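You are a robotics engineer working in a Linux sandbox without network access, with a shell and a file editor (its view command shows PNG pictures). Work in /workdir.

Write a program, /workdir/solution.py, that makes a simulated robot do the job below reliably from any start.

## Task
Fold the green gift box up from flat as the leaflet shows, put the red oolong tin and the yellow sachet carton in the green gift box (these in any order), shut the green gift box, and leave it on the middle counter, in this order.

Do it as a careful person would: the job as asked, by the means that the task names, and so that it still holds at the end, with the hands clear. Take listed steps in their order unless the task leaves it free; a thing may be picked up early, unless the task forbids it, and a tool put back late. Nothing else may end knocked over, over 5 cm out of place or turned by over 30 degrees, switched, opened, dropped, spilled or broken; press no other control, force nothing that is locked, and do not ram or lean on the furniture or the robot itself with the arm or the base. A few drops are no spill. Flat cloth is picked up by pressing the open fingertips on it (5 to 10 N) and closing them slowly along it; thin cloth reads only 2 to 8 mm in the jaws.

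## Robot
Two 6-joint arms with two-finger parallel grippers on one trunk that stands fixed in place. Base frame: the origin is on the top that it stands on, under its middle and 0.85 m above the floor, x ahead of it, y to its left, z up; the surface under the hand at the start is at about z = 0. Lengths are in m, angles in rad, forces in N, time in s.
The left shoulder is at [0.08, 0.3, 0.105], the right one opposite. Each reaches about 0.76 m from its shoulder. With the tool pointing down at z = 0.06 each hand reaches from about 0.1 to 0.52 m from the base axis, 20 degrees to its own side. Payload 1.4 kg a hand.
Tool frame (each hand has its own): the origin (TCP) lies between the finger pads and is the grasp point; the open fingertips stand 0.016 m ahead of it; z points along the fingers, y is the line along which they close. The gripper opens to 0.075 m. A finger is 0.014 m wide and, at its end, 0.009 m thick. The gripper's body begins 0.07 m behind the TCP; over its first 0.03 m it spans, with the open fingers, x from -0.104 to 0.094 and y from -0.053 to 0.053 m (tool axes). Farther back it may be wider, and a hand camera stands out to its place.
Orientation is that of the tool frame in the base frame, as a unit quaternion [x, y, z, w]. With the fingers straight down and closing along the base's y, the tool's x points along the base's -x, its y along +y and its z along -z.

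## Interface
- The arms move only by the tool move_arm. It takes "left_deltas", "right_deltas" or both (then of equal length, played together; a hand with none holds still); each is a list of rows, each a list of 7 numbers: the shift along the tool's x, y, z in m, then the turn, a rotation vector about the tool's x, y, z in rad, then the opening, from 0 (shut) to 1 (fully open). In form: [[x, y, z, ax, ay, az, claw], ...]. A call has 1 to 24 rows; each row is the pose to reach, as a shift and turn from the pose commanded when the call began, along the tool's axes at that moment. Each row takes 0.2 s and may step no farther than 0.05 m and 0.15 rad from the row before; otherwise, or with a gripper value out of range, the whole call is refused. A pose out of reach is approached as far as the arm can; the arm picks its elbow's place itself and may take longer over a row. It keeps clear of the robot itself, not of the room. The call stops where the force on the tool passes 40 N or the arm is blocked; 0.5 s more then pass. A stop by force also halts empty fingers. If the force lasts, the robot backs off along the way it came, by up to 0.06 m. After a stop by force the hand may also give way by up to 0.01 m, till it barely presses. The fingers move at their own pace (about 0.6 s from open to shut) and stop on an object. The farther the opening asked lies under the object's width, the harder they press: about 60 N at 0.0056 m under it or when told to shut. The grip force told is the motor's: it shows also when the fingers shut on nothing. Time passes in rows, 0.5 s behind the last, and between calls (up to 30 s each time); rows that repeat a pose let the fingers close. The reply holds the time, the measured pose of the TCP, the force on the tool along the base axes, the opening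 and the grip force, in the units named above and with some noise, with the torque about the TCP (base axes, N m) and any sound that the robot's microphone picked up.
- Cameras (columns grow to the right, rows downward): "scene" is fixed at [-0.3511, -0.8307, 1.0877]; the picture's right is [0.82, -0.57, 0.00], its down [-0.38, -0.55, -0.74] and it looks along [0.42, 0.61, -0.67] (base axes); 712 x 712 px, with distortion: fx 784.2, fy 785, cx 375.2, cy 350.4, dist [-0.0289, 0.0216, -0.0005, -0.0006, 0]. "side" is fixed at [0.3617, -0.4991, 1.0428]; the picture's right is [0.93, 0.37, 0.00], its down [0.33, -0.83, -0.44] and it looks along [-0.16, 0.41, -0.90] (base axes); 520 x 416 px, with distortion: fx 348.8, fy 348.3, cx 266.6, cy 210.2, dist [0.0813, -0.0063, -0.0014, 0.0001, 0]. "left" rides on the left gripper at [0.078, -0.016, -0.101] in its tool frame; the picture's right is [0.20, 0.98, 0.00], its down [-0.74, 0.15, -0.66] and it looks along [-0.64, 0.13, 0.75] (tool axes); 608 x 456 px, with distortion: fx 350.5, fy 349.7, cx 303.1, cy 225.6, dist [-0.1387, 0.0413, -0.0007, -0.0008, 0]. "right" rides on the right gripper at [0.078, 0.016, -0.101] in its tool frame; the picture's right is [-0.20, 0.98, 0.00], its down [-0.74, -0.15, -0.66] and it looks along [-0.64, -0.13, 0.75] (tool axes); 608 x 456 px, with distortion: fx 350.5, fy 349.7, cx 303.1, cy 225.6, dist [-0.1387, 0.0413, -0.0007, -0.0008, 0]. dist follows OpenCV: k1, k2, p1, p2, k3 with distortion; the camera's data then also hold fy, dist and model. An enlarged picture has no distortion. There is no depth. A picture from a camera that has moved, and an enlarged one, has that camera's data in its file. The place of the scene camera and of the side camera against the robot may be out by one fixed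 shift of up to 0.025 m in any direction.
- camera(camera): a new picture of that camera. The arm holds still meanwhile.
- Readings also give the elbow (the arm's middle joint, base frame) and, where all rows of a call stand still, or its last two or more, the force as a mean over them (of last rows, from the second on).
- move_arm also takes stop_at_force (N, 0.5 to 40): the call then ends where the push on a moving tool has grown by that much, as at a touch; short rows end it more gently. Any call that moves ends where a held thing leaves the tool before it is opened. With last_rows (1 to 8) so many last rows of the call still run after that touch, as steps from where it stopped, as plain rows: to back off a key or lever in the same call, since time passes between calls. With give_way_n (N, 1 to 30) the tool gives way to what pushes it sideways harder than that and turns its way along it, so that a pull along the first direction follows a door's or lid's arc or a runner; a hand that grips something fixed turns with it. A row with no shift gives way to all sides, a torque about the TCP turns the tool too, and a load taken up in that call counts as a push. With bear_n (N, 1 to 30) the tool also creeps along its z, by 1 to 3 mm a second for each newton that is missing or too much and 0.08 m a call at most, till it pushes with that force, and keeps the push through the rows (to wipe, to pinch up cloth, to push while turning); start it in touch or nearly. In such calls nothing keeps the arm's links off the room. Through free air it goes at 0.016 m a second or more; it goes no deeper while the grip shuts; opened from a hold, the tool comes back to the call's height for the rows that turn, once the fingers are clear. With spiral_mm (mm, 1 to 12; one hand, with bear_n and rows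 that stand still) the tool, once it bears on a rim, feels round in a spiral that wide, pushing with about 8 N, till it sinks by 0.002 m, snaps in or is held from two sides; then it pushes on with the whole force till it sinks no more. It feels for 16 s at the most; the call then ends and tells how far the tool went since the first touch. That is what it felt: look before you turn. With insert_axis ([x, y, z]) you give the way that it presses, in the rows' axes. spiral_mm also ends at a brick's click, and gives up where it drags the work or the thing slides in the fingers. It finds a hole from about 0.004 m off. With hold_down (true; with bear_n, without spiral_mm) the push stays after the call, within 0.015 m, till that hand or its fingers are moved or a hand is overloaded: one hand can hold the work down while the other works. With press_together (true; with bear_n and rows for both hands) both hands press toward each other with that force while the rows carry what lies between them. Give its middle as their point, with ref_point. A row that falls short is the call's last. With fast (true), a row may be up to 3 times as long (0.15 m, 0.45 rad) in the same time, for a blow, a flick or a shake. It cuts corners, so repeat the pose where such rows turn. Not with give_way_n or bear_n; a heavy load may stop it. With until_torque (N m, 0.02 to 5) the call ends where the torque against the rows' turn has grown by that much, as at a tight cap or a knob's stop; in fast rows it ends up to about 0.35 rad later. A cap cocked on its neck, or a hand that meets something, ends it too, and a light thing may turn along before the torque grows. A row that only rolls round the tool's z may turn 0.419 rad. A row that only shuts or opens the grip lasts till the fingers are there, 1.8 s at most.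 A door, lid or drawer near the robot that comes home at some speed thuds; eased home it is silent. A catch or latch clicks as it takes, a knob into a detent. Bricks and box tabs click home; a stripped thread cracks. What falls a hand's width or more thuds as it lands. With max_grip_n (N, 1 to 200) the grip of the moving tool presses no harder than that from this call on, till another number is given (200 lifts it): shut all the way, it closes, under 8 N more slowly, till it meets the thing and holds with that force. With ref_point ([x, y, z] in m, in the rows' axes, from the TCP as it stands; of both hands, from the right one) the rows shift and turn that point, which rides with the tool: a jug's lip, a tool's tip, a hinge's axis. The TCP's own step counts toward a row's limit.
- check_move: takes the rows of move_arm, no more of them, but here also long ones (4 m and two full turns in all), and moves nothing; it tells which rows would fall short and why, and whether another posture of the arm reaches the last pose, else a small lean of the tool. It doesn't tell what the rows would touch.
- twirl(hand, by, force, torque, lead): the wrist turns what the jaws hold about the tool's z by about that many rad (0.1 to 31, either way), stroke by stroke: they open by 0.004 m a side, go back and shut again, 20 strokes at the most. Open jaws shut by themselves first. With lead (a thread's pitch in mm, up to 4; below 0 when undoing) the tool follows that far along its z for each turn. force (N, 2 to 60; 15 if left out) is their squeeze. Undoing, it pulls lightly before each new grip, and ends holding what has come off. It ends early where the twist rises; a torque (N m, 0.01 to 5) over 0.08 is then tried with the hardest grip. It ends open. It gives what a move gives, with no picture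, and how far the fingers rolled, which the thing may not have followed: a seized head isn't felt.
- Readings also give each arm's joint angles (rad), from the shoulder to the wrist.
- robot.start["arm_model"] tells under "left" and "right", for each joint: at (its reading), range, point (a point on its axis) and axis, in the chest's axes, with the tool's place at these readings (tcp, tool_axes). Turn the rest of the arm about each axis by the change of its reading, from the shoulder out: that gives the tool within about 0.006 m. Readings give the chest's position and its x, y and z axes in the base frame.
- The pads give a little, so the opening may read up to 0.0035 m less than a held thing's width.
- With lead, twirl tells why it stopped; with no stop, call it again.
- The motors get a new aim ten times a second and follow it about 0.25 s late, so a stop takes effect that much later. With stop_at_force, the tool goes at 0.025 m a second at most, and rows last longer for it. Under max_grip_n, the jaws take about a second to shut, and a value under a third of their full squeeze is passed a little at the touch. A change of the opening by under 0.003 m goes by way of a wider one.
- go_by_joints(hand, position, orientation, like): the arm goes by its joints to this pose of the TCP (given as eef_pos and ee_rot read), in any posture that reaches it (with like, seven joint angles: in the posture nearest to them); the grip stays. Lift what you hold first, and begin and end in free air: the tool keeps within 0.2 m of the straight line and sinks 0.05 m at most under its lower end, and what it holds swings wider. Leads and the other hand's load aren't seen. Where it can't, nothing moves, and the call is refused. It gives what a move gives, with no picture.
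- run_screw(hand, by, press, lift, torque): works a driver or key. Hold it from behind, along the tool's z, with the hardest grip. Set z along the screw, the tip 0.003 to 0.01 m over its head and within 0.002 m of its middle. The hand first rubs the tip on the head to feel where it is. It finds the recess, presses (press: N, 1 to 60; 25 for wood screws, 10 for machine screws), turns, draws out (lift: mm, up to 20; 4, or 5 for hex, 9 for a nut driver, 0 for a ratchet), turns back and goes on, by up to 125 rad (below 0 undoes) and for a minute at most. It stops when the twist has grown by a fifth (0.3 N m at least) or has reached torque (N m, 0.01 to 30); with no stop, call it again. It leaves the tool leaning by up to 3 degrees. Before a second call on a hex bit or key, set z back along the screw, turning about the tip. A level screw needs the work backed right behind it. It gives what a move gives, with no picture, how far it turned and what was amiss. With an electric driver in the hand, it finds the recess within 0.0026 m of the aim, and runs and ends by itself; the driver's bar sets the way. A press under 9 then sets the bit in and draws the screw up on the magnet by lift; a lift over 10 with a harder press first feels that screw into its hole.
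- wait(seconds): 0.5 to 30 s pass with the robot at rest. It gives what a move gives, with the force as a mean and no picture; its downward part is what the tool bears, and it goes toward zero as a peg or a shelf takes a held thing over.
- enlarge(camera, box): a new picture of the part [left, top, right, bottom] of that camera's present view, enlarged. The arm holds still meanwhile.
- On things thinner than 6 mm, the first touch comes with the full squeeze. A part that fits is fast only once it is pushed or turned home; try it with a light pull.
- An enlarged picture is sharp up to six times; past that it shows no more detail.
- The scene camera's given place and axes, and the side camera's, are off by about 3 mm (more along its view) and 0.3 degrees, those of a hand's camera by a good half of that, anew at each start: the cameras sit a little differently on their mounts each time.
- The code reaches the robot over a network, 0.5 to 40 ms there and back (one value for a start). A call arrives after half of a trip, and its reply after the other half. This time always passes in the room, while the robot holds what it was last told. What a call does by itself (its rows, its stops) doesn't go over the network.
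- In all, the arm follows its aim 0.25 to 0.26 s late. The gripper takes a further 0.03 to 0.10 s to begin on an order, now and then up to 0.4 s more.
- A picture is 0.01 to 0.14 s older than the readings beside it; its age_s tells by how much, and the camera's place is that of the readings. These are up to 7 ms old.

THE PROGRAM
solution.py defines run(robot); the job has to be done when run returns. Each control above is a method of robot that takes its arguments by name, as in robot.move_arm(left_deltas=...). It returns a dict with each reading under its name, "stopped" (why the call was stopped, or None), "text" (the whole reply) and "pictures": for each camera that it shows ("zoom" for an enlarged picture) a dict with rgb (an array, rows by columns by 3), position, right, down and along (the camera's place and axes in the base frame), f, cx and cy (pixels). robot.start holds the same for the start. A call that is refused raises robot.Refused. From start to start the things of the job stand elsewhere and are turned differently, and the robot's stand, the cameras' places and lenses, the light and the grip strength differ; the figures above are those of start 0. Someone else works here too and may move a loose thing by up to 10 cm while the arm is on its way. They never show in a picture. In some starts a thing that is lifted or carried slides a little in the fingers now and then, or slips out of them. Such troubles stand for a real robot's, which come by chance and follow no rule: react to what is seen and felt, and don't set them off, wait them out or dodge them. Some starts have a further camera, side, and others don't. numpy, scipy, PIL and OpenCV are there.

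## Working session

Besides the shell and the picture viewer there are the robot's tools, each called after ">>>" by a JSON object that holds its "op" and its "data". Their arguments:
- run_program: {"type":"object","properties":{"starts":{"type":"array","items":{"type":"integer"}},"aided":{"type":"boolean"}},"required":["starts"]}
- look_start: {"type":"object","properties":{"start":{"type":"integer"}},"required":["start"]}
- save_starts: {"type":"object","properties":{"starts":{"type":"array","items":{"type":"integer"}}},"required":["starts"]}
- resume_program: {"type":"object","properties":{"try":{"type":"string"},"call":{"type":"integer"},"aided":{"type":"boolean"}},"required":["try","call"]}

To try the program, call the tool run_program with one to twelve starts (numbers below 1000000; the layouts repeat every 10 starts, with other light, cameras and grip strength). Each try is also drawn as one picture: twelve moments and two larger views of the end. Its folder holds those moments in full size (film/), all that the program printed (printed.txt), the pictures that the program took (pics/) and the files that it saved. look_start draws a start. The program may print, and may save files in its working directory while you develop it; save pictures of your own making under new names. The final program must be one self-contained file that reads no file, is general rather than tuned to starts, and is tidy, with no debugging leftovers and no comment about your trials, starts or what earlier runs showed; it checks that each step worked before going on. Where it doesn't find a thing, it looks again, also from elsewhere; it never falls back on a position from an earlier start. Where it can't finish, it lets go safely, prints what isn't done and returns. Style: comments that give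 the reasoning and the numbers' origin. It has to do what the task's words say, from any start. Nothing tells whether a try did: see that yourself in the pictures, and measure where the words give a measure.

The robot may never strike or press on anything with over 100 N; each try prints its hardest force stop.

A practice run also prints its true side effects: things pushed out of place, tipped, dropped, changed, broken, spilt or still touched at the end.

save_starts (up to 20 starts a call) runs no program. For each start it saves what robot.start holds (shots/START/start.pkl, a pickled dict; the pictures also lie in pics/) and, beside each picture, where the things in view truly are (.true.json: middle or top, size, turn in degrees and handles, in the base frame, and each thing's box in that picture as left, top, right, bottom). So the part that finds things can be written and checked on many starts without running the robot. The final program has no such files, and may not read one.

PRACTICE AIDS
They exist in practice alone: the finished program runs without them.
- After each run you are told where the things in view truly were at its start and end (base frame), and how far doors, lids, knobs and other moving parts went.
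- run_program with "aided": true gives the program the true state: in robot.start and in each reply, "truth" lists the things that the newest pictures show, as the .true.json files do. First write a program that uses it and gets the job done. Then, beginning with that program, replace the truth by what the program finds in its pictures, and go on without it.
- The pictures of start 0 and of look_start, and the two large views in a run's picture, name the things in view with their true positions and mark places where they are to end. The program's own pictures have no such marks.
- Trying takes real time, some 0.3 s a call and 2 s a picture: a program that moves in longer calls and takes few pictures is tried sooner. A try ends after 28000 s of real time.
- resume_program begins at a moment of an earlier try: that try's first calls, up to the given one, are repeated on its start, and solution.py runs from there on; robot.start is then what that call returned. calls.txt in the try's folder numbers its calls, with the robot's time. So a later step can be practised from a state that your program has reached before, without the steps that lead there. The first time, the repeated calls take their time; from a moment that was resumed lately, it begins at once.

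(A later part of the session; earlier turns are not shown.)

```bash
cd /workdir/dev; cat box.py; cat lib1.py
```

```text
import cv2
import numpy as np
from scipy.spatial.transform import Rotation as Rot
CARD = 3.0
def _both(half): return half + [(u, -v) for u, v in half[::-1]]
def _panels():
    notch = [(-112.5 + 11 * np.cos(a), 11 * np.sin(a)) for a in np.radians([15, 45, 70, 90])]
    P = {'floor': (None, None, _both([(-51.4, 83.3), (51.4, 83.3)])),
         'front': ('floor', (-51.4, 0), _both(notch + [(-112.5, 80), (-51.4, 80)])),
         'back': ('floor', (51.4, 0), _both([(51.4, 80), (112.5, 80)])),
         'lid': ('back', (112.5, 0), _both([(112.5, 72.3), (212.1, 72.3)])),
         'tuck': ('lid', (212.1, 0), _both([(212.1, 67), (246, 67), (253.7, 65.5), (260.1, 61.1), (264.5, 54.7), (266, 47)]))}
    ear = [(54.5, 80), (54.5, 123), (58.5, 127.3), (93.5, 127.3), (108, 103), (109.7, 80)]
    wing = [(114, 72.3), (118, 87), (127, 100), (140, 112), (155.5, 122.5), (185.5, 122.5), (204, 72.3)]
    for s, k in ((1, 'L'), (-1, 'R')):
        m = lambda pts, t=1: [(t * u, s * v) for u, v in pts]
        P['fear' + k] = ('front', (0, s * 80), m(ear, -1))
        P['bear' + k] = ('back', (0, s * 80), m(ear))
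        P['wing' + k] = ('lid', (0, s * 72.3), m(wing))
        P['outer' + k] = ('floor', (0, s * 83.3), m([(-52, 83.3), (-52, 144.3), (52, 144.3), (52, 83.3)]))
        P['top' + k] = ('outer' + k, (0, s * 144.3), m([(-48.5, 144.3), (-48.5, 151), (48.5, 151), (48.5, 144.3)]))
        P['inner' + k] = ('top' + k, (0, s * 151), m([(-48.2, 151), (-45, 209.5), (-10, 209.5), (-8, 212.5), (8, 212.5), (10, 209.5), (45, 209.5), (48.2, 151)]))
    return P
PANELS = _panels(); NAMES = list(PANELS); HINGES = NAMES[1:]
def pose(p=(0, 0, 0), R=np.eye(3)):
    T = np.eye(4); T[:3, :3] = R; T[:3, 3] = p; return T
def rot(v): return cv2.Rodrigues(np.asarray(v, float))[0]
def apply(T, P): return np.asarray(P, float) @ T[:3, :3].T + T[:3, 3]
def inv(T): return pose(-T[:3, :3].T @ T[:3, 3], T[:3, :3].T)
def flat_pose(x, y, yaw): return pose((x, y, 0), rot([0, 0, np.radians(yaw)]))
def hinge(n):
    c = np.array([*PANELS[n][1], CARD / 2]); out = np.sign([c[0], c[1], 0])
    return c, np.cross(out, [0, 0, 1.]), out
HINGE = {n: hinge(n) for n in HINGES}
def fold(B, ang):
    T = {'floor': B}
    for n in HINGES:
        c, a, _ = HINGE[n]; R = rot(a * np.radians(ang.get(n, 0)))
        T[n] = T[PANELS[n][0]] @ pose(c - R @ c, R)
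    return T
RES = 4
def _raster():
    im = np.full((460 * RES, 400 * RES), 255, np.uint8)
    for i, n in enumerate(NAMES):
        cv2.fillPoly(im, [np.round(((np.array(PANELS[n][2]) + [120, 230]) * RES - .5) * 16).astype(np.int32)], i, shift=4)
    return im
RASTER = _raster()
def label(u, v):
    return RASTER[np.clip((v + 230) * RES, 0, 460 * RES - 1).astype(int), np.clip((u + 120) * RES, 0, 400 * RES - 1).astype(int)]
def cast(T, eye, D):
    "first face along each ray: distance, panel (-1 none), and whether it is a printed face (else a cut edge)"
    t = np.full(len(D), np.inf); who = np.full(len(D), -1); face = np.zeros(len(D), bool)
    for i, n in enumerate(NAMES):
        R = T[n][:3, :3]; e = (eye - T[n][:3, 3]) @ R; d = D @ R
        dz = np.where(abs(d[:, 2]) < 1e-9, 1e-9, d[:, 2])
        for z, out in ((CARD, 1), (0, -1)):
            s = (z - e[2]) / dz
            hit = (s > 0) & (s < t) & (label(e[0] + s * d[:, 0], e[1] + s * d[:, 1]) == i)
            t[hit] = s[hit]; who[hit] = i; face[hit] = (e[2] - z) * out > 0
    return t, who, face
def _rims(step=3.):
    out = []
    for i, n in enumerate(NAMES):
        poly = np.array(PANELS[n][2], float)
        for a, b in zip(poly, np.roll(poly, -1, 0)):
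            L = np.linalg.norm(b - a)
            if L < 6: continue
            t = (b - a) / L; k = max(1, int((L - 3) / step))
            for s in 1.5 + (np.arange(k) + .5) * (L - 3) / k:
                p = a + t * s; m = np.array([-t[1], t[0]])
                if label(*(p + m * .8)) == i: m = -m
                if label(*(p + m * .8)) == 255: out.append((i, *p, *m))
    return np.array(out)
RIMS = _rims()
class Cam:
    def __init__(s, c):
        s.rgb = c['rgb']; s.T = pose(np.array(c['position']) * 1e3, Rot.from_matrix(np.c_[c['right'], c['down'], c['along']]).as_matrix())
        s.f = np.array([c['f'], c.get('fy', c['f'])]); s.c = np.array([c['cx'], c['cy']]); s.k = np.array(c.get('dist', [0] * 5), float)
        s.size = np.array(s.rgb.shape[1::-1])
    def pix(s, P, T=None):
        Q = apply(inv(s.T if T is None else T), P); z = np.maximum(Q[..., 2], 1e-6)
        x, y = np.clip(Q[..., 0] / z, -1.6, 1.6), np.clip(Q[..., 1] / z, -1.6, 1.6)
        k1, k2, p1, p2, k3 = s.k; r = x * x + y * y; g = 1 + r * (k1 + r * (k2 + r * k3))
        return np.stack([x * g + 2 * p1 * x * y + p2 * (r + 2 * x * x), y * g + p1 * (r + 2 * y * y) + 2 * p2 * x * y], -1) * s.f + s.c
    def rays(s, uv, T=None):
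        q = cv2.undistortPoints(((np.asarray(uv, float) - s.c) / s.f).reshape(-1, 1, 2), np.eye(3), s.k)[:, 0]
        D = np.c_[q, np.ones(len(q))] @ (s.T if T is None else T)[:3, :3].T
        return D / np.linalg.norm(D, axis=1)[:, None]
def edges(cam, C, T):
    "visible rim points where a printed face borders on something that is not green"
    eye = C[:3, 3]; idx = RIMS[:, 0].astype(int); M = np.array([T[n] for n in NAMES])[idx]
    ez = np.einsum('ij,ij->i', eye - M[:, :3, 3], M[:, :3, 2])
    L = np.c_[RIMS[:, 1:3], np.where(ez > CARD / 2, CARD, 0)]; N = np.c_[RIMS[:, 3:], np.zeros(len(L))]
    P = np.einsum('ijk,ik->ij', M[:, :3, :3], L) + M[:, :3, 3]; N = np.einsum('ijk,ik->ij', M[:, :3, :3], N)
    uv = cam.pix(P, C); t = cam.pix(P + np.cross(N, M[:, :3, 2]), C) - uv
    n = np.c_[-t[:, 1], t[:, 0]] / (np.linalg.norm(t, axis=1)[:, None] + 1e-9)
    n *= np.sign(np.sum(n * (cam.pix(P + N, C) - uv), 1))[:, None]
    ok = (uv > 5).all(1) & (uv < cam.size - 6).all(1) & (np.linalg.norm(t, axis=1) > .1)
    idx, L, P, uv, n = idx[ok], L[ok], P[ok], uv[ok], n[ok]
    if not len(idx): return idx, L, uv, n
    _, who, face = cast(T, eye, cam.rays(uv - 2.5 * n, C)); ok = (who == idx) & face
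    _, who, face = cast(T, eye, cam.rays(uv + 2 * n, C)); ok &= ~face
    return idx[ok], L[ok], uv[ok], n[ok]
def greenness(rgb):
    f = rgb.astype(np.float32) + 4
    return np.log(f[..., 1]) - .5 * np.log(f[..., 0] * f[..., 2]), f[..., 1] - .5 * (f[..., 0] + f[..., 2])
def seek(g, ch, uv, n, k):
    s = np.arange(-k - 4, k + 4.1, .5); Q = (uv[:, None] + s[None, :, None] * n[:, None]).astype(np.float32)
    G, C = (cv2.remap(im, Q[..., 0], Q[..., 1], 1, borderMode=cv2.BORDER_REPLICATE) for im in (g, ch))
    e = (C[:, 6:-10] - C[:, 10:-6]) * (G[:, 3:-13] - G[:, 13:-3] > .5) * (1 - .4 * abs(s[8:-8]) / k)
    i = np.argmax(e, 1); r = np.arange(len(i))[:, None]; j = i[:, None] + np.arange(3, 13)
    w = np.maximum(C[r, j] - C[r, j + 1], 0) ** 2 + 1e-9
    return np.sum(w * (s[j] + .25), 1) / w.sum(1), e[r[:, 0], i] > 0
def fitcam(cam, B, ang, piv, ks=(30, 18, 10, 6, 4, 4)):
    "true camera pose against a known box"
    from scipy.optimize import least_squares
    T = fold(B, ang); g, ch = greenness(cam.rgb); g = np.clip(g / .25, 0, 1); x = np.zeros(6)
    def C(x): R = rot(x[3:]); return pose(piv - R @ piv + x[:3], R) @ cam.T
    for k in ks:
        idx, L, uv, n = edges(cam, C(x), T)
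        if len(idx) < 10: return cam.T, x, 9, 0, uv
        d, ok = seek(g, ch, uv, n, k)
        M = np.array([T[m] for m in NAMES])[idx[ok]]; P = np.einsum('ijk,ik->ij', M[:, :3, :3], L[ok]) + M[:, :3, 3]
        tg = (uv + d[:, None] * n)[ok]; n = n[ok]
        r = least_squares(lambda x: np.r_[np.sum((cam.pix(P, C(x)) - tg) * n, 1), x[:3] / 10, x[3:] / .1], x, loss='cauchy', f_scale=max(.7, k / 6), x_scale=[1] * 3 + [.005] * 3); x = r.x
    return C(x), x, np.median(abs(r.fun)), int(ok.sum()), uv
TRUE = {'front wall': 'front', 'back wall': 'back', 'lid': 'lid', 'tuck flap': 'tuck'}
for _s, _k in (('left', 'L'), ('right', 'R')):
    TRUE.update({_s + ' ' + a: b + _k for a, b in (('front ear', 'fear'), ('back ear', 'bear'), ('lid wing', 'wing'), ('outer wall', 'outer'), ('wall top', 'top'), ('inner wall', 'inner'))})
def from_truth(things):
    th = {t['name']: t for t in things}; b = th['green gift box']
    return flat_pose(b['centre'][0] * 1e3, b['centre'][1] * 1e3, b['yaw'] + 90), {v: th['green gift box ' + k]['now'] for k, v in TRUE.items() if 'green gift box ' + k in th}
import json, pickle, time, glob
np.set_printoptions(precision=1, suppress=True, linewidth=200)
SIDES = ('left', 'right')
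X, Y, Z = np.eye(3)
def unit(v): return np.asarray(v, float) / np.linalg.norm(v)
def turn(axis, deg): return rot(unit(axis) * np.radians(deg))
def rv(R): return Rot.from_matrix(R).as_rotvec()
def tool(z, x):
    z = unit(z); x = unit(x - z * np.dot(x, z)); return np.c_[x, np.cross(z, x), z]
def lean(d, t): return unit(d) * np.sin(np.radians(t)) - Z * np.cos(np.radians(t))
def at(p, R, tip=(0, 0, 16)): return pose(np.asarray(p, float) - R @ tip, R)
def about(c, axis, deg): R = turn(axis, deg); return pose(c - R @ c, R)
def mix(A, B, f): return pose(A[:3, 3] + f * (B[:3, 3] - A[:3, 3]), A[:3, :3] @ rot(f * rv(A[:3, :3].T @ B[:3, :3])))
def reading(r, h): return pose(np.array(r[h + '_eef_pos']) * 1e3, Rot.from_quat(r[h + '_ee_rot']).as_matrix())
FOOT = {'left': np.array([60., 300, 105]), 'right': np.array([60., -300, 105])}
L1, L2, BEND, L4, L5, OFF = 264., 252.3, .2403, 74., 166.4, 43.9
LO = np.array([-2.58, -1.5359, .0349, -1.5359, -1.5359, -2.0595]); HI = np.array([2.58, 2.0595, 3.0543, 1.5359, 1.5359, 2.0595])
def rz(a): c, s = np.cos(a), np.sin(a); return np.array([[c, -s, 0], [s, c, 0], [0, 0, 1]])
def ry(a): c, s = np.cos(a), np.sin(a); return np.array([[c, 0, s], [0, 1, 0], [-s, 0, c]])
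def rx(a): c, s = np.cos(a), np.sin(a); return np.array([[1, 0, 0], [0, c, -s], [0, s, c]])
def canon(h, j):
    m = -1 if h == 'left' else 1
    return np.array([m * j[0], j[1], j[3], j[4], m * (j[5] - np.pi / 2), m * j[6]])
def fk(h, q, full=False):
    A = rz(q[0]); S = FOOT[h] + A @ [20, 0, 0]
    E = S + A @ ry(q[1]) @ [0, 0, L1]
    W = E + A @ ry(q[1] + q[2] - BEND) @ [0, 0, L2]
    B = A @ ry(q[1] + q[2] + q[3]); P5 = W + B @ [0, 0, L4]
    R = B @ rx(q[4]) @ rz(q[5]); p = P5 + R @ [OFF, 0, L5]
    return (pose(p, R), S, E, W, P5, A, B) if full else pose(p, R)
def ik(h, T):
    p, R = T[:3, 3], T[:3, :3]
    P5 = p - R @ [OFF, 0, L5] - FOOT[h]
    q1 = np.arctan2(P5[1], P5[0]); M = rz(-q1) @ R
    q5 = -np.arcsin(M[1, 2]); pitch = np.arctan2(M[0, 2], M[2, 2]) % (2 * np.pi)
    q6 = np.arctan2(M[1, 0], M[1, 1])
    r = np.hypot(P5[0], P5[1]) - 20 - L4 * np.sin(pitch); z = P5[2] - L4 * np.cos(pitch)
    c = (r * r + z * z - L1 * L1 - L2 * L2) / (2 * L1 * L2)
    e = np.arccos(np.clip(c, -1, 1)); q2 = np.arctan2(r, z) - np.arctan2(L2 * np.sin(e), L1 + L2 * np.cos(e))
    q = np.array([q1, q2, e + BEND, pitch - q2 - e - BEND, q5, q6])
    return q, min(np.min(q - LO), np.min(HI - q), (.97 - c) * 4)
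class Short(Exception): pass
class Dev:
    def __init__(s, robot):
        s.s0 = robot.start; s.r = robot; s.log = []; s.n = 0; s.last = robot.start; s.truth = {}; s.keep = {}
        s.cmd = {h: reading(robot.start, h) for h in SIDES}; s.claw = {h: 1. for h in SIDES}
        s.note(robot.start, 'start')
    def note(s, r, what, **kw):
        if 'left_eef_pos' in r: s.last = r
        for t in r.get('truth', []) or []: s.truth[t['name']] = t
        e = {k: v for k, v in r.items() if k != 'pictures'}
        e.update(what=what, n=s.n, kw=kw, state=pickle.dumps((s.cmd, s.claw, s.keep)), pics=list(r.get('pictures', {})))
        s.log.append(e)
    def save(s): pickle.dump(s.log, open('log.pkl', 'wb'))
    def call(s, name, **kw):
        if s.log: s.log[-1]['state'] = s.state0 if hasattr(s, 'state0') else pickle.dumps((s.cmd, s.claw, s.keep))
        s.__dict__.pop('state0', None)
        s.n += 1; r = getattr(s.r, name)(**kw); s.note(r, name, **kw)
        for l in r['text'].split('\n'):
            if any(w in l for w in ('sound', 'click', 'heard', 'thud', 'short', 'clear')): print('NOTE', s.n, l[:250])
        return r
    def mark(s): s.__dict__.setdefault('state0', pickle.dumps((s.cmd, s.claw, s.keep)))
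    def read(s, h): return reading(s.last, h)
    def width(s, h): return s.last[h + '_gripper_width'] * 1e3
    def show(s, h, tag=''):
        C, M = s.cmd[h], s.read(h)
        print(s.n, tag, h[0], 't%.0f' % s.last['time_s'], 'at', M[:3, 3], 'lag', M[:3, 3] - C[:3, 3], np.degrees(rv(M[:3, :3] @ C[:3, :3].T)), 'F', np.round(s.last[h + '_wrist_force']), 'w%.1f' % s.width(h), 'g%.0f' % s.last[h + '_finger_force'], (s.last['stopped'] or '')[:80])
    def joints(s, h, T):
        s.state0 = pickle.dumps((s.cmd, s.claw, s.keep)); s.cmd[h] = T.copy()
        return s.call('go_by_joints', hand=h, position=(T[:3, 3] / 1e3).tolist(), orientation=Rot.from_matrix(T[:3, :3]).as_quat().tolist())
    def go(s, step=40, rad=.14, hold=0, **kw):
        ways = {h: kw.pop(h) for h in SIDES if h in kw}; rows = {h: [] for h in ways}
        cur = {h: (s.cmd[h], s.claw[h]) for h in ways}
        for i in range(len(next(iter(ways.values())))):
            nxt = {}
            for h in ways:
                w = ways[h][i]; w = w if isinstance(w, tuple) else (w, None)
                nxt[h] = tuple(c if x is None else x for c, x in zip(cur[h], w))
            k = max(1, *[int(np.ceil(max(np.linalg.norm(nxt[h][0][:3, 3] - cur[h][0][:3, 3]) / step, np.linalg.norm(rv(cur[h][0][:3, :3].T @ nxt[h][0][:3, :3])) / rad) - 1e-9)) for h in ways])
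            for j in range(1, k + 1):
                for h in ways: rows[h].append((mix(cur[h][0], nxt[h][0], j / k), cur[h][1] + j / k * (nxt[h][1] - cur[h][1])))
            cur = nxt
        for h in ways: rows[h] += [rows[h][-1]] * hold
        for a in range(0, len(next(iter(rows.values()))), 24):
            args = {}; s.mark()
            for h in ways:
                part = rows[h][a:a + 24]; I = inv(s.cmd[h])
                args[h + '_deltas'] = [[*map(float, (I @ T)[:3, 3] / 1e3), *map(float, rv((I @ T)[:3, :3])), float(np.clip(c, 0, 1))] for T, c in part]
                s.cmd[h], s.claw[h] = part[-1]
            r = s.call('move_arm', **args, **kw)
            if 'out of reach' in r['text']: raise Short()
            if r['stopped']:
                print('STOP', s.n, r['stopped'][:130])
                for h in (SIDES if '40 N' in r['stopped'] else ways): s.cmd[h] = s.read(h)
                break
        return r
    def look(s, h): return Cam(s.call('camera', camera=h)['pictures'][h])
    def zoom(s, p, size=200, cam='scene'):
        c = Cam(s.s0['pictures'][cam]); x, y = c.pix(np.array(p, float)); k = c.f[0] * size / np.linalg.norm(p - c.T[:3, 3]) / 2; W, H = c.size
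        return s.call('enlarge', camera=cam, box=[int(max(0, x - k)), int(max(0, y - k * H / W)), int(min(W, x + k)), int(min(H, y + k * H / W))])
    def box(s): return from_truth(s.truth.values())
    def angles(s):
        B, a = s.box(); b = s.truth['green gift box']
        return '%s %.0f t%s | ' % (np.array(b['centre']) * 1e3, b['yaw'] + 90, b['tilt']) + ' '.join('%s=%.1f' % (n, v) for n, v in sorted(a.items()) if abs(v) > .5)
def resume(robot, name, n):
    f = glob.glob('/workdir/runs/%s*' % name)[0]; log = pickle.load(open(f + '/log.pkl', 'rb'))
    d = Dev.__new__(Dev); d.r = robot; d.n = n; d.log = [x for x in log if x['n'] <= n]; d.truth = {}
    d.cmd, d.claw, d.keep = pickle.loads(d.log[-1]['state'])
    for x in d.log:
        if 'left_eef_pos' in x: d.last = x
        for t in x.get('truth', []) or []: d.truth[t['name']] = t
    d.s0 = pickle.load(open('/workdir/shots/%s/start.pkl' % f.split('start')[-1].split('_')[0], 'rb'))
    return d
```

```bash
cd /workdir/dev; cat lib2.py; cat lib3.py; cat b.sh; cat all.py; cat last.sh
```

```text
SLACK = np.radians([.35, .2, .35, 1.35, .52, .48])
GIVE = 1 / np.array([200, 400, 280, 14, 15, 10.])
TIP = np.array([0, 0, 16.]); NIL = np.zeros(3)
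def up(z): return pose([0, 0, z])
def D(a): return np.array([np.cos(np.radians(a)), np.sin(np.radians(a)), 0])
def ori(az, t, cam): return turn(np.cross(D(az), Z), t) @ tool(-Z, D(cam))
def gravq(h, q):
    T, S, E, W, P5, A, B = fk(h, q, True); ax = [Z, A[:, 1], A[:, 1], A[:, 1], B[:, 0], T[:3, 2]]; pt = [FOOT[h], S, E, W, P5, P5]
    ms = [(1.2, (S + E) / 2, 2), (1., (E + W) / 2, 3), (.5, (W + P5) / 2, 4), (.4, P5, 5), (.8, P5 + T[:3, 2] * 70, 6)]
    return np.array([sum(9.81 * m * ((p - pt[j])[0] * ax[j][1] - (p - pt[j])[1] * ax[j][0]) for m, p, k in ms if j < k) / 1e3 for j in range(6)])
def off(h, y, q): return np.radians(y[:6] + np.r_[0, y[9:13], 0] * gravq(h, q))
def stand(h, y): R = rot(np.radians([*y[16:18], 0])); return pose(FOOT[h] - R @ FOOT[h] + y[13:16], R)
def real(h, y, q): return stand(h, y) @ fk(h, q + off(h, y, q))
def levers(h, q):
    T, S, E, W, P5, A, B = fk(h, q, True); ax = np.array([Z, A[:, 1], A[:, 1], A[:, 1], B[:, 0], T[:3, 2]])
    return np.cross(ax, apply(T, TIP) - np.array([FOOT[h], S, E, W, P5, P5])) / 1e3
def flex(y): return np.radians([0, *y[9:13], 0])
def load(d, h):
    "joint torques beyond friction, from how far the joints trail their command"
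    e = ik(h, d.cmd[h])[0] - ik(h, d.read(h))[0]; return np.sign(e) * np.maximum(abs(e) - SLACK, 0) / GIVE
def true(d, h):
    y = d.keep['cal'][h]; return real(h, y, ik(h, d.read(h))[0] - flex(y) * load(d, h))
def way(w): w = w if isinstance(w, tuple) else (w,); return w + (None,) * (3 - len(w))
def move(d, step=35, rad=.08, hold=0, ff=True, **kw):
    "waypoints: pose or (pose, claw, force that the tip is to exert); None keeps the last"
    ways = {h: kw.pop(h) for h in SIDES if h in kw}; rows = {h: [] for h in ways}; K = d.keep; d.mark()
    for h in ways: K.setdefault('aim', {}).setdefault(h, true(d, h)); K.setdefault('dir', {}).setdefault(h, np.zeros(6)); K.setdefault('F', {}).setdefault(h, NIL)
    cur = {h: (K['aim'][h], d.claw[h], K['F'][h]) for h in ways}
    for i in range(len(next(iter(ways.values())))):
        nxt = {h: tuple(c if x is None else x for c, x in zip(cur[h], way(ways[h][i]))) for h in ways}
        k = max(1, *[int(np.ceil(max(np.linalg.norm(nxt[h][0][:3, 3] - cur[h][0][:3, 3]) / step, np.linalg.norm(rv(cur[h][0][:3, :3].T @ nxt[h][0][:3, :3])) / rad, np.linalg.norm((nxt[h][2] - cur[h][2]) * np.array([1, 1, .2])) / 2) - 1e-9)) for h in ways])
        for j in range(1, k + 1):
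            for h in ways: rows[h].append((mix(cur[h][0], nxt[h][0], j / k), *[cur[h][m] + j / k * (nxt[h][m] - cur[h][m]) for m in (1, 2)]))
        cur = nxt
    out = {}
    for h in ways:
        y = K['cal'][h]; qr = K.setdefault('q', {}).get(h, ik(h, d.read(h))[0]); e = K['dir'][h]; out[h] = []; low = 9
        for T, c, F in rows[h]:
            q, m = ik(h, inv(stand(h, y)) @ T); q = q - off(h, y, q)
            go = abs(q - qr) > .0015
            e = np.where(go, np.sign(q - qr), e * .5); qr = np.where(go, q, qr)
            q = q + e * SLACK * ff + (GIVE + flex(y)) * (levers(h, q) @ F); low = min(low, m + .1, (HI - q).min(), (q - LO).min())
            out[h].append((fk(h, q), c))
        if low < .03: print('!! reach', h, round(low, 2))
        K['dir'][h] = e; K['aim'][h] = cur[h][0]; K['F'][h] = cur[h][2]; K['q'][h] = qr
    r = d.go(step=49, rad=.148, hold=hold, **out, **kw)
    if r['stopped']:
        for h in (SIDES if '40 N' in r['stopped'] else ways): K['aim'][h] = true(d, h); K['F'][h] = NIL
    return r
def lifted(h, T, z):
    for k in range(12):
        U = up(max(0, z - T[2, 3])) @ T; rad = unit((U[:3, 3] - FOOT[h]) * [1, 1, 0])
        U[:3, :3] = turn(np.cross(rad, Z), 4 * k) @ U[:3, :3]
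        if ik(h, U)[1] > .12: return U
    return U
def travel(d, h, T, claw=None, up=100):
    "up, over by joints, down"
    A = d.keep.get('aim', {}).get(h, true(d, h)); a, b = lifted(h, A, up), lifted(h, T, up); qa, qb = ik(h, a)[0], ik(h, b)[0]
    if np.linalg.norm(A[:3, 3] - T[:3, 3]) < 60: return move(d, **{h: [(T, claw)]})
    n = int(np.ceil(max(np.linalg.norm(a[:3, 3] - b[:3, 3]) / 33, np.linalg.norm(rv(a[:3, :3].T @ b[:3, :3])) / .075))) + 1; mid = []
    for f in np.linspace(0, 1, n)[1:]:
        M = fk(h, qa + f * (qb - qa)); M[2, 3] = a[2, 3] + f * (b[2, 3] - a[2, 3]); mid.append((M, claw))
    return move(d, **{h: [a] + mid + [(T, claw)]})
def home(d, h, z=130): travel(d, h, pose([300, 290 if h == 'left' else -290, 130], np.diag([-1., 1, -1])), up=z)
def seen(d, h):
    "box pose in this hand's calibrated frame (truth angles)"
    cam = d.look(h); M = d.read(h); T = true(d, h)
    cam.T = T @ pose(d.keep['cal'][h][6:9]) @ inv(M) @ cam.T
    B, a = d.box(); C, x, m, n, uv = fitcam(cam, B, a, T[:3, 3], ks=(14, 8, 5, 4))
    print(d.n, 'seen', h[0], x[:3], np.degrees(x[3:]), '%.2f' % m, n)
    return pose(-x[:3]) @ B if m < .5 and n > 30 else B
def _spin(k, a):
    R = np.zeros((len(a), 3, 3)); i, j = (k + 1) % 3, (k + 2) % 3
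    R[:, k, k] = 1; R[:, i, i] = R[:, j, j] = np.cos(a); R[:, j, i] = np.sin(a); R[:, i, j] = -np.sin(a); return R
def _hand():
    finger = [(x, r, 16 - b, r + 1) for b, r, back, n in ((4, 4, 3, 2), (13, 4, 8, 2), (24, 4.5, 19, 3), (37, 7, 30, 3), (52, 9, 45, 4), (68, 11, 77, 5)) for x in np.linspace(-back, 7 - r, n)]
    body = [(x, y, -79, 15) for x in np.linspace(-90, -4, 5) for y in (-35, -12, 12, 35)]
    body += [(-44, 0, z, 34) for z in (-112, -140)] + [(80, 0, -114, 30), (15, 0, -115, 16), (42, 0, -115, 16)]
    return np.array(finger, float), np.array(body, float)
FINGER, PALM = _hand()
RADII = np.r_[FINGER[:, 3], FINGER[:, 3], PALM[:, 3], 35, 44, 62, [38] * 10, [48] * 2]
NHAND = 2 * len(FINGER) + len(PALM)
def balls(h, Q, w):
    "centres of the balls that stand for arm and hand, for each row of joint angles; w is the opening"
    Q = np.atleast_2d(Q); A = _spin(2, Q[:, 0]); link = lambda a: A @ _spin(1, a)
    S = FOOT[h] + A[:, :, 0] * 20; E = S + link(Q[:, 1])[:, :, 2] * L1; W = E + link(Q[:, 1] + Q[:, 2] - BEND)[:, :, 2] * L2
    B = link(Q[:, 1:4].sum(1)); P5 = W + B[:, :, 2] * L4; R = B @ _spin(0, Q[:, 4]) @ _spin(2, Q[:, 5])
    F = FINGER[:, :3] + [0, w / 2, 0]; H = np.r_[F, F * [1, -1, 1], PALM[:, :3]] + [OFF, 0, L5]
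    arm = [P5, P5 - 62 * B[:, :, 0], W + link(Q[:, 1] + Q[:, 2]) @ [14, 0, 4]] + [W + f * (E - W) for f in (.2, .4, .6, .8, 1)] + [E + f * (S - E) for f in (.2, .4, .6, .8, 1)] + [0 * S + FOOT[h] - z * Z for z in (35, 70)]
    return np.concatenate([P5[:, None] + H @ R.transpose(0, 2, 1), np.stack(arm, 1)], 1)
FAR = np.array([cv2.distanceTransform(np.pad((RASTER[::4, ::4] != i).astype(np.uint8), 80, constant_values=1), cv2.DIST_L2, 5) for i in range(len(NAMES))])
def apart(P, Q, rp, rq):
    return (np.sqrt(np.maximum((P * P).sum(-1)[..., None] + (Q * Q).sum(-1)[..., None, :] - 2 * P @ np.swapaxes(Q, -1, -2), 0)) - rq).min(-1) - rp
def room(h, Q, w, world):
    "gap from each ball to each obstacle, by name"
    P = balls(h, Q, w)[:, :NHAND + 8]; r = RADII[:NHAND + 8]; out = {}
    for i, n in enumerate(NAMES):
        L = apply(inv(world['box'][n]), P)
        side = FAR[i][np.clip(L[..., 1] + 310, 0, 619).astype(int), np.clip(L[..., 0] + 200, 0, 559).astype(int)]
        out[n] = np.hypot(side, np.maximum(abs(L[..., 2] - CARD / 2) - CARD / 2, 0)) - r
    for n, (T, half) in world['items'].items(): out[n] = np.linalg.norm(np.maximum(abs(apply(inv(T), P)) - half, 0), axis=-1) - r
    out['counter'] = P[..., 2] - r
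    out['leaflet'] = (world['leaflet'] + .45 * P[..., 2] - P[..., 0]) * .91 - r - 5
    out['post'] = np.hypot(P[..., 0] + .3 * np.maximum(P[..., 2] - 100, 0), P[..., 1]) - r - np.where(P[..., 2] - r < 80, 55, 35)
    own = balls(h, Q, w)[:, -5:]; out['own arm'] = apart(P[:, :NHAND], own, r[:NHAND], RADII[-5:]) + 10
    for k, (q, width) in world['arms'].items():
        if k != h: out['other arm'] = apart(P, balls(k, q, width), r, RADII) - 8
    return out
def least(gaps): return np.min([g.min(1) for g in gaps.values()], 0)
def plan(h, q0, q1, w, world, want=14):
    "joint path with room all along: straight if that will do, else bent at two points found by random search"
    f = np.linspace(0, 1, 31); reach = np.array([300, 350, 300, 240, 170, 80.])
    def paths(V):
        K = np.concatenate([np.zeros((len(V), 1, 6)), V, np.zeros((len(V), 1, 6))], 1)
        bend = np.array([np.interp(f, [0, .2, .5, .8, 1], e) for e in np.eye(5)])
        return q0 + f[:, None] * (q1 - q0) + np.einsum('kf,nkj->nfj', bend, K)
    ends = np.minimum(least(room(h, [q0, q1], w, world)), want)
    def cost(V):
        Q = paths(V); gap = least(room(h, Q.reshape(-1, 6), w, world)).reshape(len(V), -1)
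        step = np.linalg.norm(np.diff(Q, axis=1) * reach, axis=2); s = np.c_[np.zeros(len(V)), np.cumsum(step, 1)]
        need = np.minimum(want, np.minimum(ends[0] + .12 * s, ends[1] + .12 * (s[:, -1:] - s)))
        lack = np.maximum(need - gap, 0) + 300 * np.maximum(np.maximum(LO + .05 - Q, Q - HI + .05), 0).sum(2)
        return s[:, -1] + (lack[:, 1:] * (step + 10)).sum(1) * 2, lack.max(1)
    rng = np.random.default_rng(0); V = np.zeros((1, 3, 6)); c, lack = cost(V); spread = np.ones((3, 6)) * 70 / reach
    for it in range(30):
        if lack[0] < 1 and (it == 0 or it > 4): break
        U = V[0] + (rng.normal(size=(24, 3, 6)) * .6 + rng.normal(size=(24, 1, 6)) * .8) * spread * rng.choice([.15, .4, 1], (24, 1, 1))
        U = np.r_[V[:1], U, V[:1] * .85]; c, lack = cost(U); o = np.argsort(c); V, lack = U[o], lack[o]
    return paths(V[:1])[0], lack[0]
def scene(d, B=None, ang=None):
    b, a = d.box(); items = {}
    for n in ('red oolong tin', 'yellow sachet carton'):
        t = d.truth[n]; items[n] = (pose(np.array(t['centre']) * 1e3, rz(np.radians(t['yaw']))), np.array(t['size']) * 500)
    return dict(box=fold(b if B is None else B, a if ang is None else ang), items=items, leaflet=d.keep.get('leaflet', 400), arms={k: (ik(k, d.keep.get('aim', {}).get(k, d.read(k)))[0], 75 * d.claw[k]) for k in SIDES})
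def travel(d, h, T, claw=None, up=None):
    A = d.keep.get('aim', {}).get(h, true(d, h)); c = d.claw[h] if claw is None else claw; t = time.process_time()
    Q, lack = plan(h, ik(h, A)[0], ik(h, T)[0], 75 * max(c, d.claw[h]), scene(d))
    if lack > 3: print('!! tight route', h, '%.0f' % lack, '%.1fs' % (time.process_time() - t))
    Ts = [fk(h, q) for q in Q]; keep = [Ts[0]]
    for a, b in zip(Ts[1:], Ts[2:]):
        if np.linalg.norm(b[:3, 3] - keep[-1][:3, 3]) > 34 or np.linalg.norm(rv(b[:3, :3].T @ keep[-1][:3, :3])) > .11: keep.append(a)
    return move(d, rad=.115, **{h: [(K, c) for K in keep[1:] + [T]]})
def tell(h, T, w, world, skip=(), near=12):
    q, m = ik(h, T); g = room(h, q, w, world); tips = np.r_[FINGER[:, 2], FINGER[:, 2]] > -near - 1
    o = {n: (np.r_[v[0, :len(tips)][~tips], v[0, len(tips):]] if n in skip or n == 'counter' else v[0]).min() for n, v in g.items()}; o['ik'] = m * 150
    return o, 'q%s ' % np.degrees(q).round().astype(int) + ' '.join('%s:%.0f' % x for x in sorted(o.items(), key=lambda x: x[1])[:4] if x[1] < 30)
def best(d, h, B, pts, states, skip, oris=None, n=3):
    k = 'left' if h == 'right' else 'right'; out = []; Ws = []
    for a, T, w in states: W = scene(d, B, a); W['arms'][k] = (ik(k, T)[0], w); Ws.append(W)
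    for p in pts:
        for o in oris or [(az, t, (az + 180 + c) % 360) for az in range(0, 360, 20) for t in (15, 28, 40) for c in (-90, -60, -30, 0, 30, 60, 90)]:
            H = at(apply(B, p), B[:3, :3] @ ori(*o))
            if ik(h, H)[1] < .15: continue
            out.append((*min((round(float(v), 1), m) for W in Ws for m, v in tell(h, H, 0, W, skip, 25)[0].items()), p, o))
    for x in sorted(out, reverse=True)[:n]: print(x)
#!/bin/bash
cd /workdir/dev; cat box.py lib1.py lib2.py lib3.py "$@" > ../solution.py; python3 undef.py ../solution.py; mkdir -p /workdir/bak; cp *.py /workdir/bak/
exec(open('/workdir/dev/box.py').read()); exec(open('/workdir/dev/lib1.py').read()); exec(open('/workdir/dev/lib2.py').read()); exec(open('/workdir/dev/lib3.py').read())
from viz import load as loadpic
from PIL import Image
def shots(D):
    "(log entry, last readings, truth so far, Cam) for every picture of a run"
    D=glob.glob('/workdir/runs/%s*'%D)[0]; L=pickle.load(open(D+'/log.pkl','rb')); th={}; out=[]
    fs=sorted(f for f in glob.glob(D+'/pics/*.png') if '/000_' not in f); es=[]
    for e in L:
        if 'left_eef_pos' in e: last=e
        for t in e.get('truth',[]) or []: th[t['name']]=t
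        if e['what'] in('camera','enlarge'): es.append((e,last,dict(th)))
    return [(*x,f) for x,f in zip(es[-len(fs):],fs)]
#!/bin/bash
# usage: last.sh [mont args]  -> montage of the last run's pictures
rm -f /tmp/m.png; cd /workdir; d=$(ls -d runs/* | tail -1); date +%H:%M; python3 dev/mont.py gamma=0.6 "$@" $(ls $d/pics/*.png | grep -v /000_)
```

```bash
cd /workdir/dev; cat prim.py; cat e19.py
```

```text
def begin(robot):
    d = Dev(robot); B, _ = d.box(); d.keep['start'] = n = {41: 3, 29: 5, 69: 9}[round(B[1, 3])]
    d.keep['cal'] = pickle.load(open('/workdir/dev/cal.pkl', 'rb'))[n]; return d
def corner(R, w, *dirs):
    "tip corner (tool frame) farthest along the sum of dirs"
    C = np.array([[x, y * (w / 2 + 8), 16] for x in (-7, 7) for y in (-1, 1)]); return C[np.argmax(C @ R.T @ sum(dirs))]
def watch(d, p=(150, 0, 30), size=330):
    d.zoom(apply(d.box()[0], p), size); print('   ', d.angles())
def tips(d, h, B=None): return apply(inv(d.box()[0] if B is None else B) @ true(d, h), TIP)
def rep(d, t, *hs):
    print(d.n, t, *['%s %s e%s r%s F%s w%.0f' % (h[0], tips(d, h), (apply(true(d, h), TIP) - apply(d.keep['aim'][h], TIP)).round(), np.degrees(rv(true(d, h)[:3, :3] @ d.keep['aim'][h][:3, :3].T)).round(), np.round(d.last[h + '_wrist_force']), d.width(h)) for h in hs], d.angles())
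def touches(d, Ts, force=8):
    "how much higher than T the surface is felt"
    move(d, step=3, **{h: [up(3) @ T, up(-5) @ T] for h, T in Ts.items()}); out = {}
    for h, T in Ts.items():
        F = d.last[h + '_wrist_force'][2]; out[h] = apply(true(d, h), TIP)[2] - apply(T, TIP)[2] + .03 * max(F, 0); print(d.n, 'touch', h, '%.1f F%.0f' % (out[h], F))
    return out
def pull(d, to):
    B = d.box()[0]; U = B[:3, 0]; R = tool(lean(U, 9), -U); T = {}
    for h, s in zip(SIDES, (1, -1)):
        T[h] = at(apply(B, [59, s * 142, 0]), R, [7, 0, 16]); travel(d, h, up(15) @ T[h], 0)
    dz = touches(d, T); G = {h: at([52, s * 136, 0], B[:3, :3].T @ R, [7, 0, 16]) for h, s in zip(SIDES, (1, -1))}
    move(d, step=8, rad=.03, hold=2, **{h: [(up(dz[h]) @ T[h], None, NIL), up(dz[h]) @ B @ G[h], up(dz[h]) @ to @ G[h]] for h in SIDES})
    A = {h: true(d, h) for h in SIDES}; move(d, **{h: [pose([3, 0, 3]) @ A[h], pose([3, 0, 50]) @ A[h]] for h in SIDES}); watch(d)
def hold(d, h, p, R, force=25, claw=0):
    "press the fingertips on the card at point p"
    T = at(p, R); T = up(p[2] - apply(T, corner(R, 75 * claw, -Z))[2]) @ T
    travel(d, h, up(12) @ T, claw); dz = touches(d, {h: T})[h]
    move(d, **{h: [(up(dz) @ T, None, -force * Z)]}); rep(d, 'hold', h)
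def leave(d, h, off=(0, 0, 40), claw=None):
    T = true(d, h); move(d, **{h: [(T, claw, NIL), pose(off) @ T]})
END = dict(front=61.1, tuck=53.9, innerL=58.5, innerR=58.5)
def bent(n, th): return {n: th / 2, 'top' + n[-1]: th / 2} if n[:5] == 'inner' else {n: th}
def total(a, n): return a[n] + a.get('top' + n[-1], 0) if n[:5] == 'inner' else a[n]
def arc(n, along, R, drop, th):
    "shut jaws touching panel n (parent flat) from outside at fold angle th (box frame)"
    c, ax, out = HINGE[n]; T = fold(np.eye(4), bent(n, th))[n]; p = apply(T, c + ax * along + out * END[n] - 1.5 * Z)
    return at(p - drop * (Z if th < 90 else T[:3, :3] @ out), R, [0, -8 * np.sign(R[:, 1] @ out), 16])
def lift(d, h, n, along, R, ths, N=7, wait=0, rest=None):
    "raise the free edge of panel n, whose parent lies flat, with the back of the shut jaws"
    B, a = d.box(); c, ax, out = HINGE[n]; t0 = total(a, n); dz = 0; O = B[:3, :3] @ out
    z0 = apply(arc(n, along, R(t0), 0, t0), TIP)[2]; drop = np.clip(z0 - 2, 0, 13)
    def P(th, o=0, z=0): return up(dz + z) @ B @ pose(out * o) @ arc(n, along, R(th), drop, th)
    def F(th): return -O * np.interp(th, [45, 90, 150], [N, 3, 1.5]) + Z * np.interp(th, [90, 150], [0, -3])
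    travel(d, h, P(t0, 8, 18 + drop), 0); B = seen(d, h)
    if drop < 4: dz = touches(d, {h: P(t0, 5, .4)})[h] + .4
    move(d, step=3, **{h: [(P(t0, 5), None, NIL), P(t0, 0), (P(t0), None, F(0))]}); rep(d, 'pre', h)
    move(d, step=1, **{h: [P(t0, 0, 2)]}); t0 += 2
    for th in ths:
        move(d, step=4 if t0 < 45 else 8, **{h: [(P(t), None, F(t)) for t in np.linspace(t0, th, 6)[1:]]}); d.look(h); rep(d, th, h); t0 = th
    if wait: d.call('wait', seconds=wait)
    t0 = max(.55 * (th - 13), 5) if rest is None else rest
    move(d, step=8, **{h: [(P(th - 10), None, F(th) / 2)] + [(P(t, 2), None, NIL) for t in np.linspace(th - 15, t0, 5)] + [P(t0, 10), P(t0, 10, 30)]}); d.look(h); rep(d, 'rest', h)
def earpinch(n, be, r=38, v=98):
    s = 1 if n[-1] == 'L' else -1; t = 1 if n[0] == 'b' else -1; b = np.radians(be)
    return at([t * (51.4 + r), s * v, 1.5], tool(-np.array([t * np.sin(b), s * np.cos(b), 0]), np.array([-t, s, 0.])))
def run(robot):
    import traceback
    d = resume(robot, *FROM) if FROM else begin(robot)
    try: job(d)
    except Exception as e: print('FAILED', repr(e), [(f.name, f.lineno) for f in traceback.extract_tb(e.__traceback__)])
    finally: d.save()
def sweep(d, h, P, ths, F=None, n=5, look=(30, 0, 70), size=380, name=''):
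    for a, b in zip(ths, ths[1:]):
        move(d, step=12, **{h: [(P(t), None, NIL if F is None else F(t)) for t in np.linspace(a, b, n + 1)[1:]]}); d.zoom(apply(d.box()[0], look), size); rep(d, name + str(b), h)
def wingpush(B, th, off=0):
    k = np.interp(th, [60, 110], [0, 1]); R = B[:3, :3] @ ori(270, np.interp(th, [40, 100, 150], [45, 38, 15]), 180)
    return at(apply(fold(B, dict(back=th))['lid'], [170, 122.5 - 20 * k, -off]), R, [7, 0, 16 - 25 * (1 - k)])
SPAN = dict(front=[('front', 0, 61.1)], back=[('back', 0, 61.1), ('lid', 0, 99.6), ('tuck', 0, 53.9)])
for _k in 'LR': SPAN['outer' + _k] = [('outer' + _k, 0, 61), ('top' + _k, 0, 6.7), ('inner' + _k, 0, 58.5)]
def behind(ang, n, along, R, z):
    "shut jaws, tip at height z, touching the chain that begins with panel n from outside (box frame)"
    T = fold(np.eye(4), ang); c, ax, out = HINGE[n]
    P = np.concatenate([apply(T[m], (HINGE[m][0] - 1.5 * Z) + np.linspace(a, b, 60)[:, None] * out) for m, a, b in SPAN[n]])
    tip = c + ax * along; tip[2] = z; N = R[:, 1] * np.sign(R[:, 1] @ out); Q = P + ax * along - tip; s = 0
    for _ in range(4):
        b = -(Q - s * out) @ R[:, 2]; ok = Q[:, 2] > -8 * abs(N[2])
        s = np.max((Q[ok] @ N + np.interp(b[ok], [27, 72], [8, 22])) / (N @ out))
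    return at(tip + s * out, R)
def push(d, h, n, along, R, radius, ths, rest=84, F=1.5):
    B, a = d.box(); t0 = a[n]; c, ax, out = HINGE[n]; O = B[:3, :3] @ out
    def P(th): return B @ behind({**a, n: th}, n, along, R(th), 1.5 + radius(th) * np.sin(np.radians(th)) - 1.5 * np.cos(np.radians(th)))
    def f(th): return F * (-O * np.sin(np.radians(th)) + Z * np.cos(np.radians(th)))
    travel(d, h, pose(O * 12) @ P(t0), 0); sweep(d, h, P, [t0, *ths], f)
    d.call('wait', seconds=6)
    move(d, step=12, **{h: [(P(t), None, NIL) for t in np.linspace(ths[-1], rest, 8)[1:]] + [pose(O * 10) @ P(rest)]}); watch(d, (0, 0, 70), 400)
FROM = ('037_start9', 62)
RF = lambda th: turn(X, -np.interp(th, [45, 90, 120], [0, 25, 30])) @ tool(lean(X, np.interp(th, [45, 90, 144], [-3, 0, 15])), Y)
def job(d):
    B = d.box()[0]; h = 'left'; move(d, right=[pose([0, -90, 20]) @ d.keep['aim']['right']])
    move(d, step=12, left=[flat_pose(192, 70, -25) @ inv(B) @ d.keep['aim'][h]]); watch(d, (100, 0, 80), 420); rep(d, 'drag', h)
    A = d.keep['aim'][h]; move(d, left=[(A, .4), (A, .4), A @ pose([0, 0, -45])]); watch(d, (100, 0, 80), 420); B = d.box()[0]
    travel(d, 'left', B @ at([-125, 45, 40], ori(0, 0, 90)), 0)
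    hold(d, 'right', apply(B, [8, -35, 3]), B[:3, :3] @ ori(140, 28, 260), force=28)
    lift(d, 'left', 'front', 38, RF, (20, 45), N=8)
    lift(d, 'left', 'front', 38, RF, (45, 90, 144), N=6, wait=6); watch(d, (0, 0, 50), 380)
    leave(d, 'right', (0, 0, 10)); travel(d, 'left', at([250, 280, 120], ori(0, 0, 180)))
    h = 'right'; B, a = d.box(); G = earpinch('bearR', 42)
    def P(th, B=B): return fold(B, dict(back=th))['back'] @ G
    t0 = a['back']; travel(d, h, P(t0) @ pose([0, 0, -45]), .4); move(d, step=10, right=[P(t0)]); rep(d, 'open', h)
    move(d, hold=4, right=[(P(t0), 0)]); d.look(h); rep(d, 'shut', h)
    to = flat_pose(280, 60, -10)
    def Q(th): return P(th, mix(B, to, np.clip((th - 70) / 50, 0, 1)))
    sweep(d, h, Q, (t0, 70, 100, 125, 145), lambda t: -3 * Z); d.call('wait', seconds=6)
    to2 = flat_pose(240, 30, 0)
    move(d, step=12, right=[P(t, to) for t in np.linspace(145, 87, 7)] + [(P(87, to2), None, NIL)]); watch(d, (0, 0, 70), 400)
    A = d.keep['aim'][h]; move(d, right=[(A, .35), (A, .35), A @ pose([0, 0, -50])]); watch(d, (0, 0, 70), 400)
```

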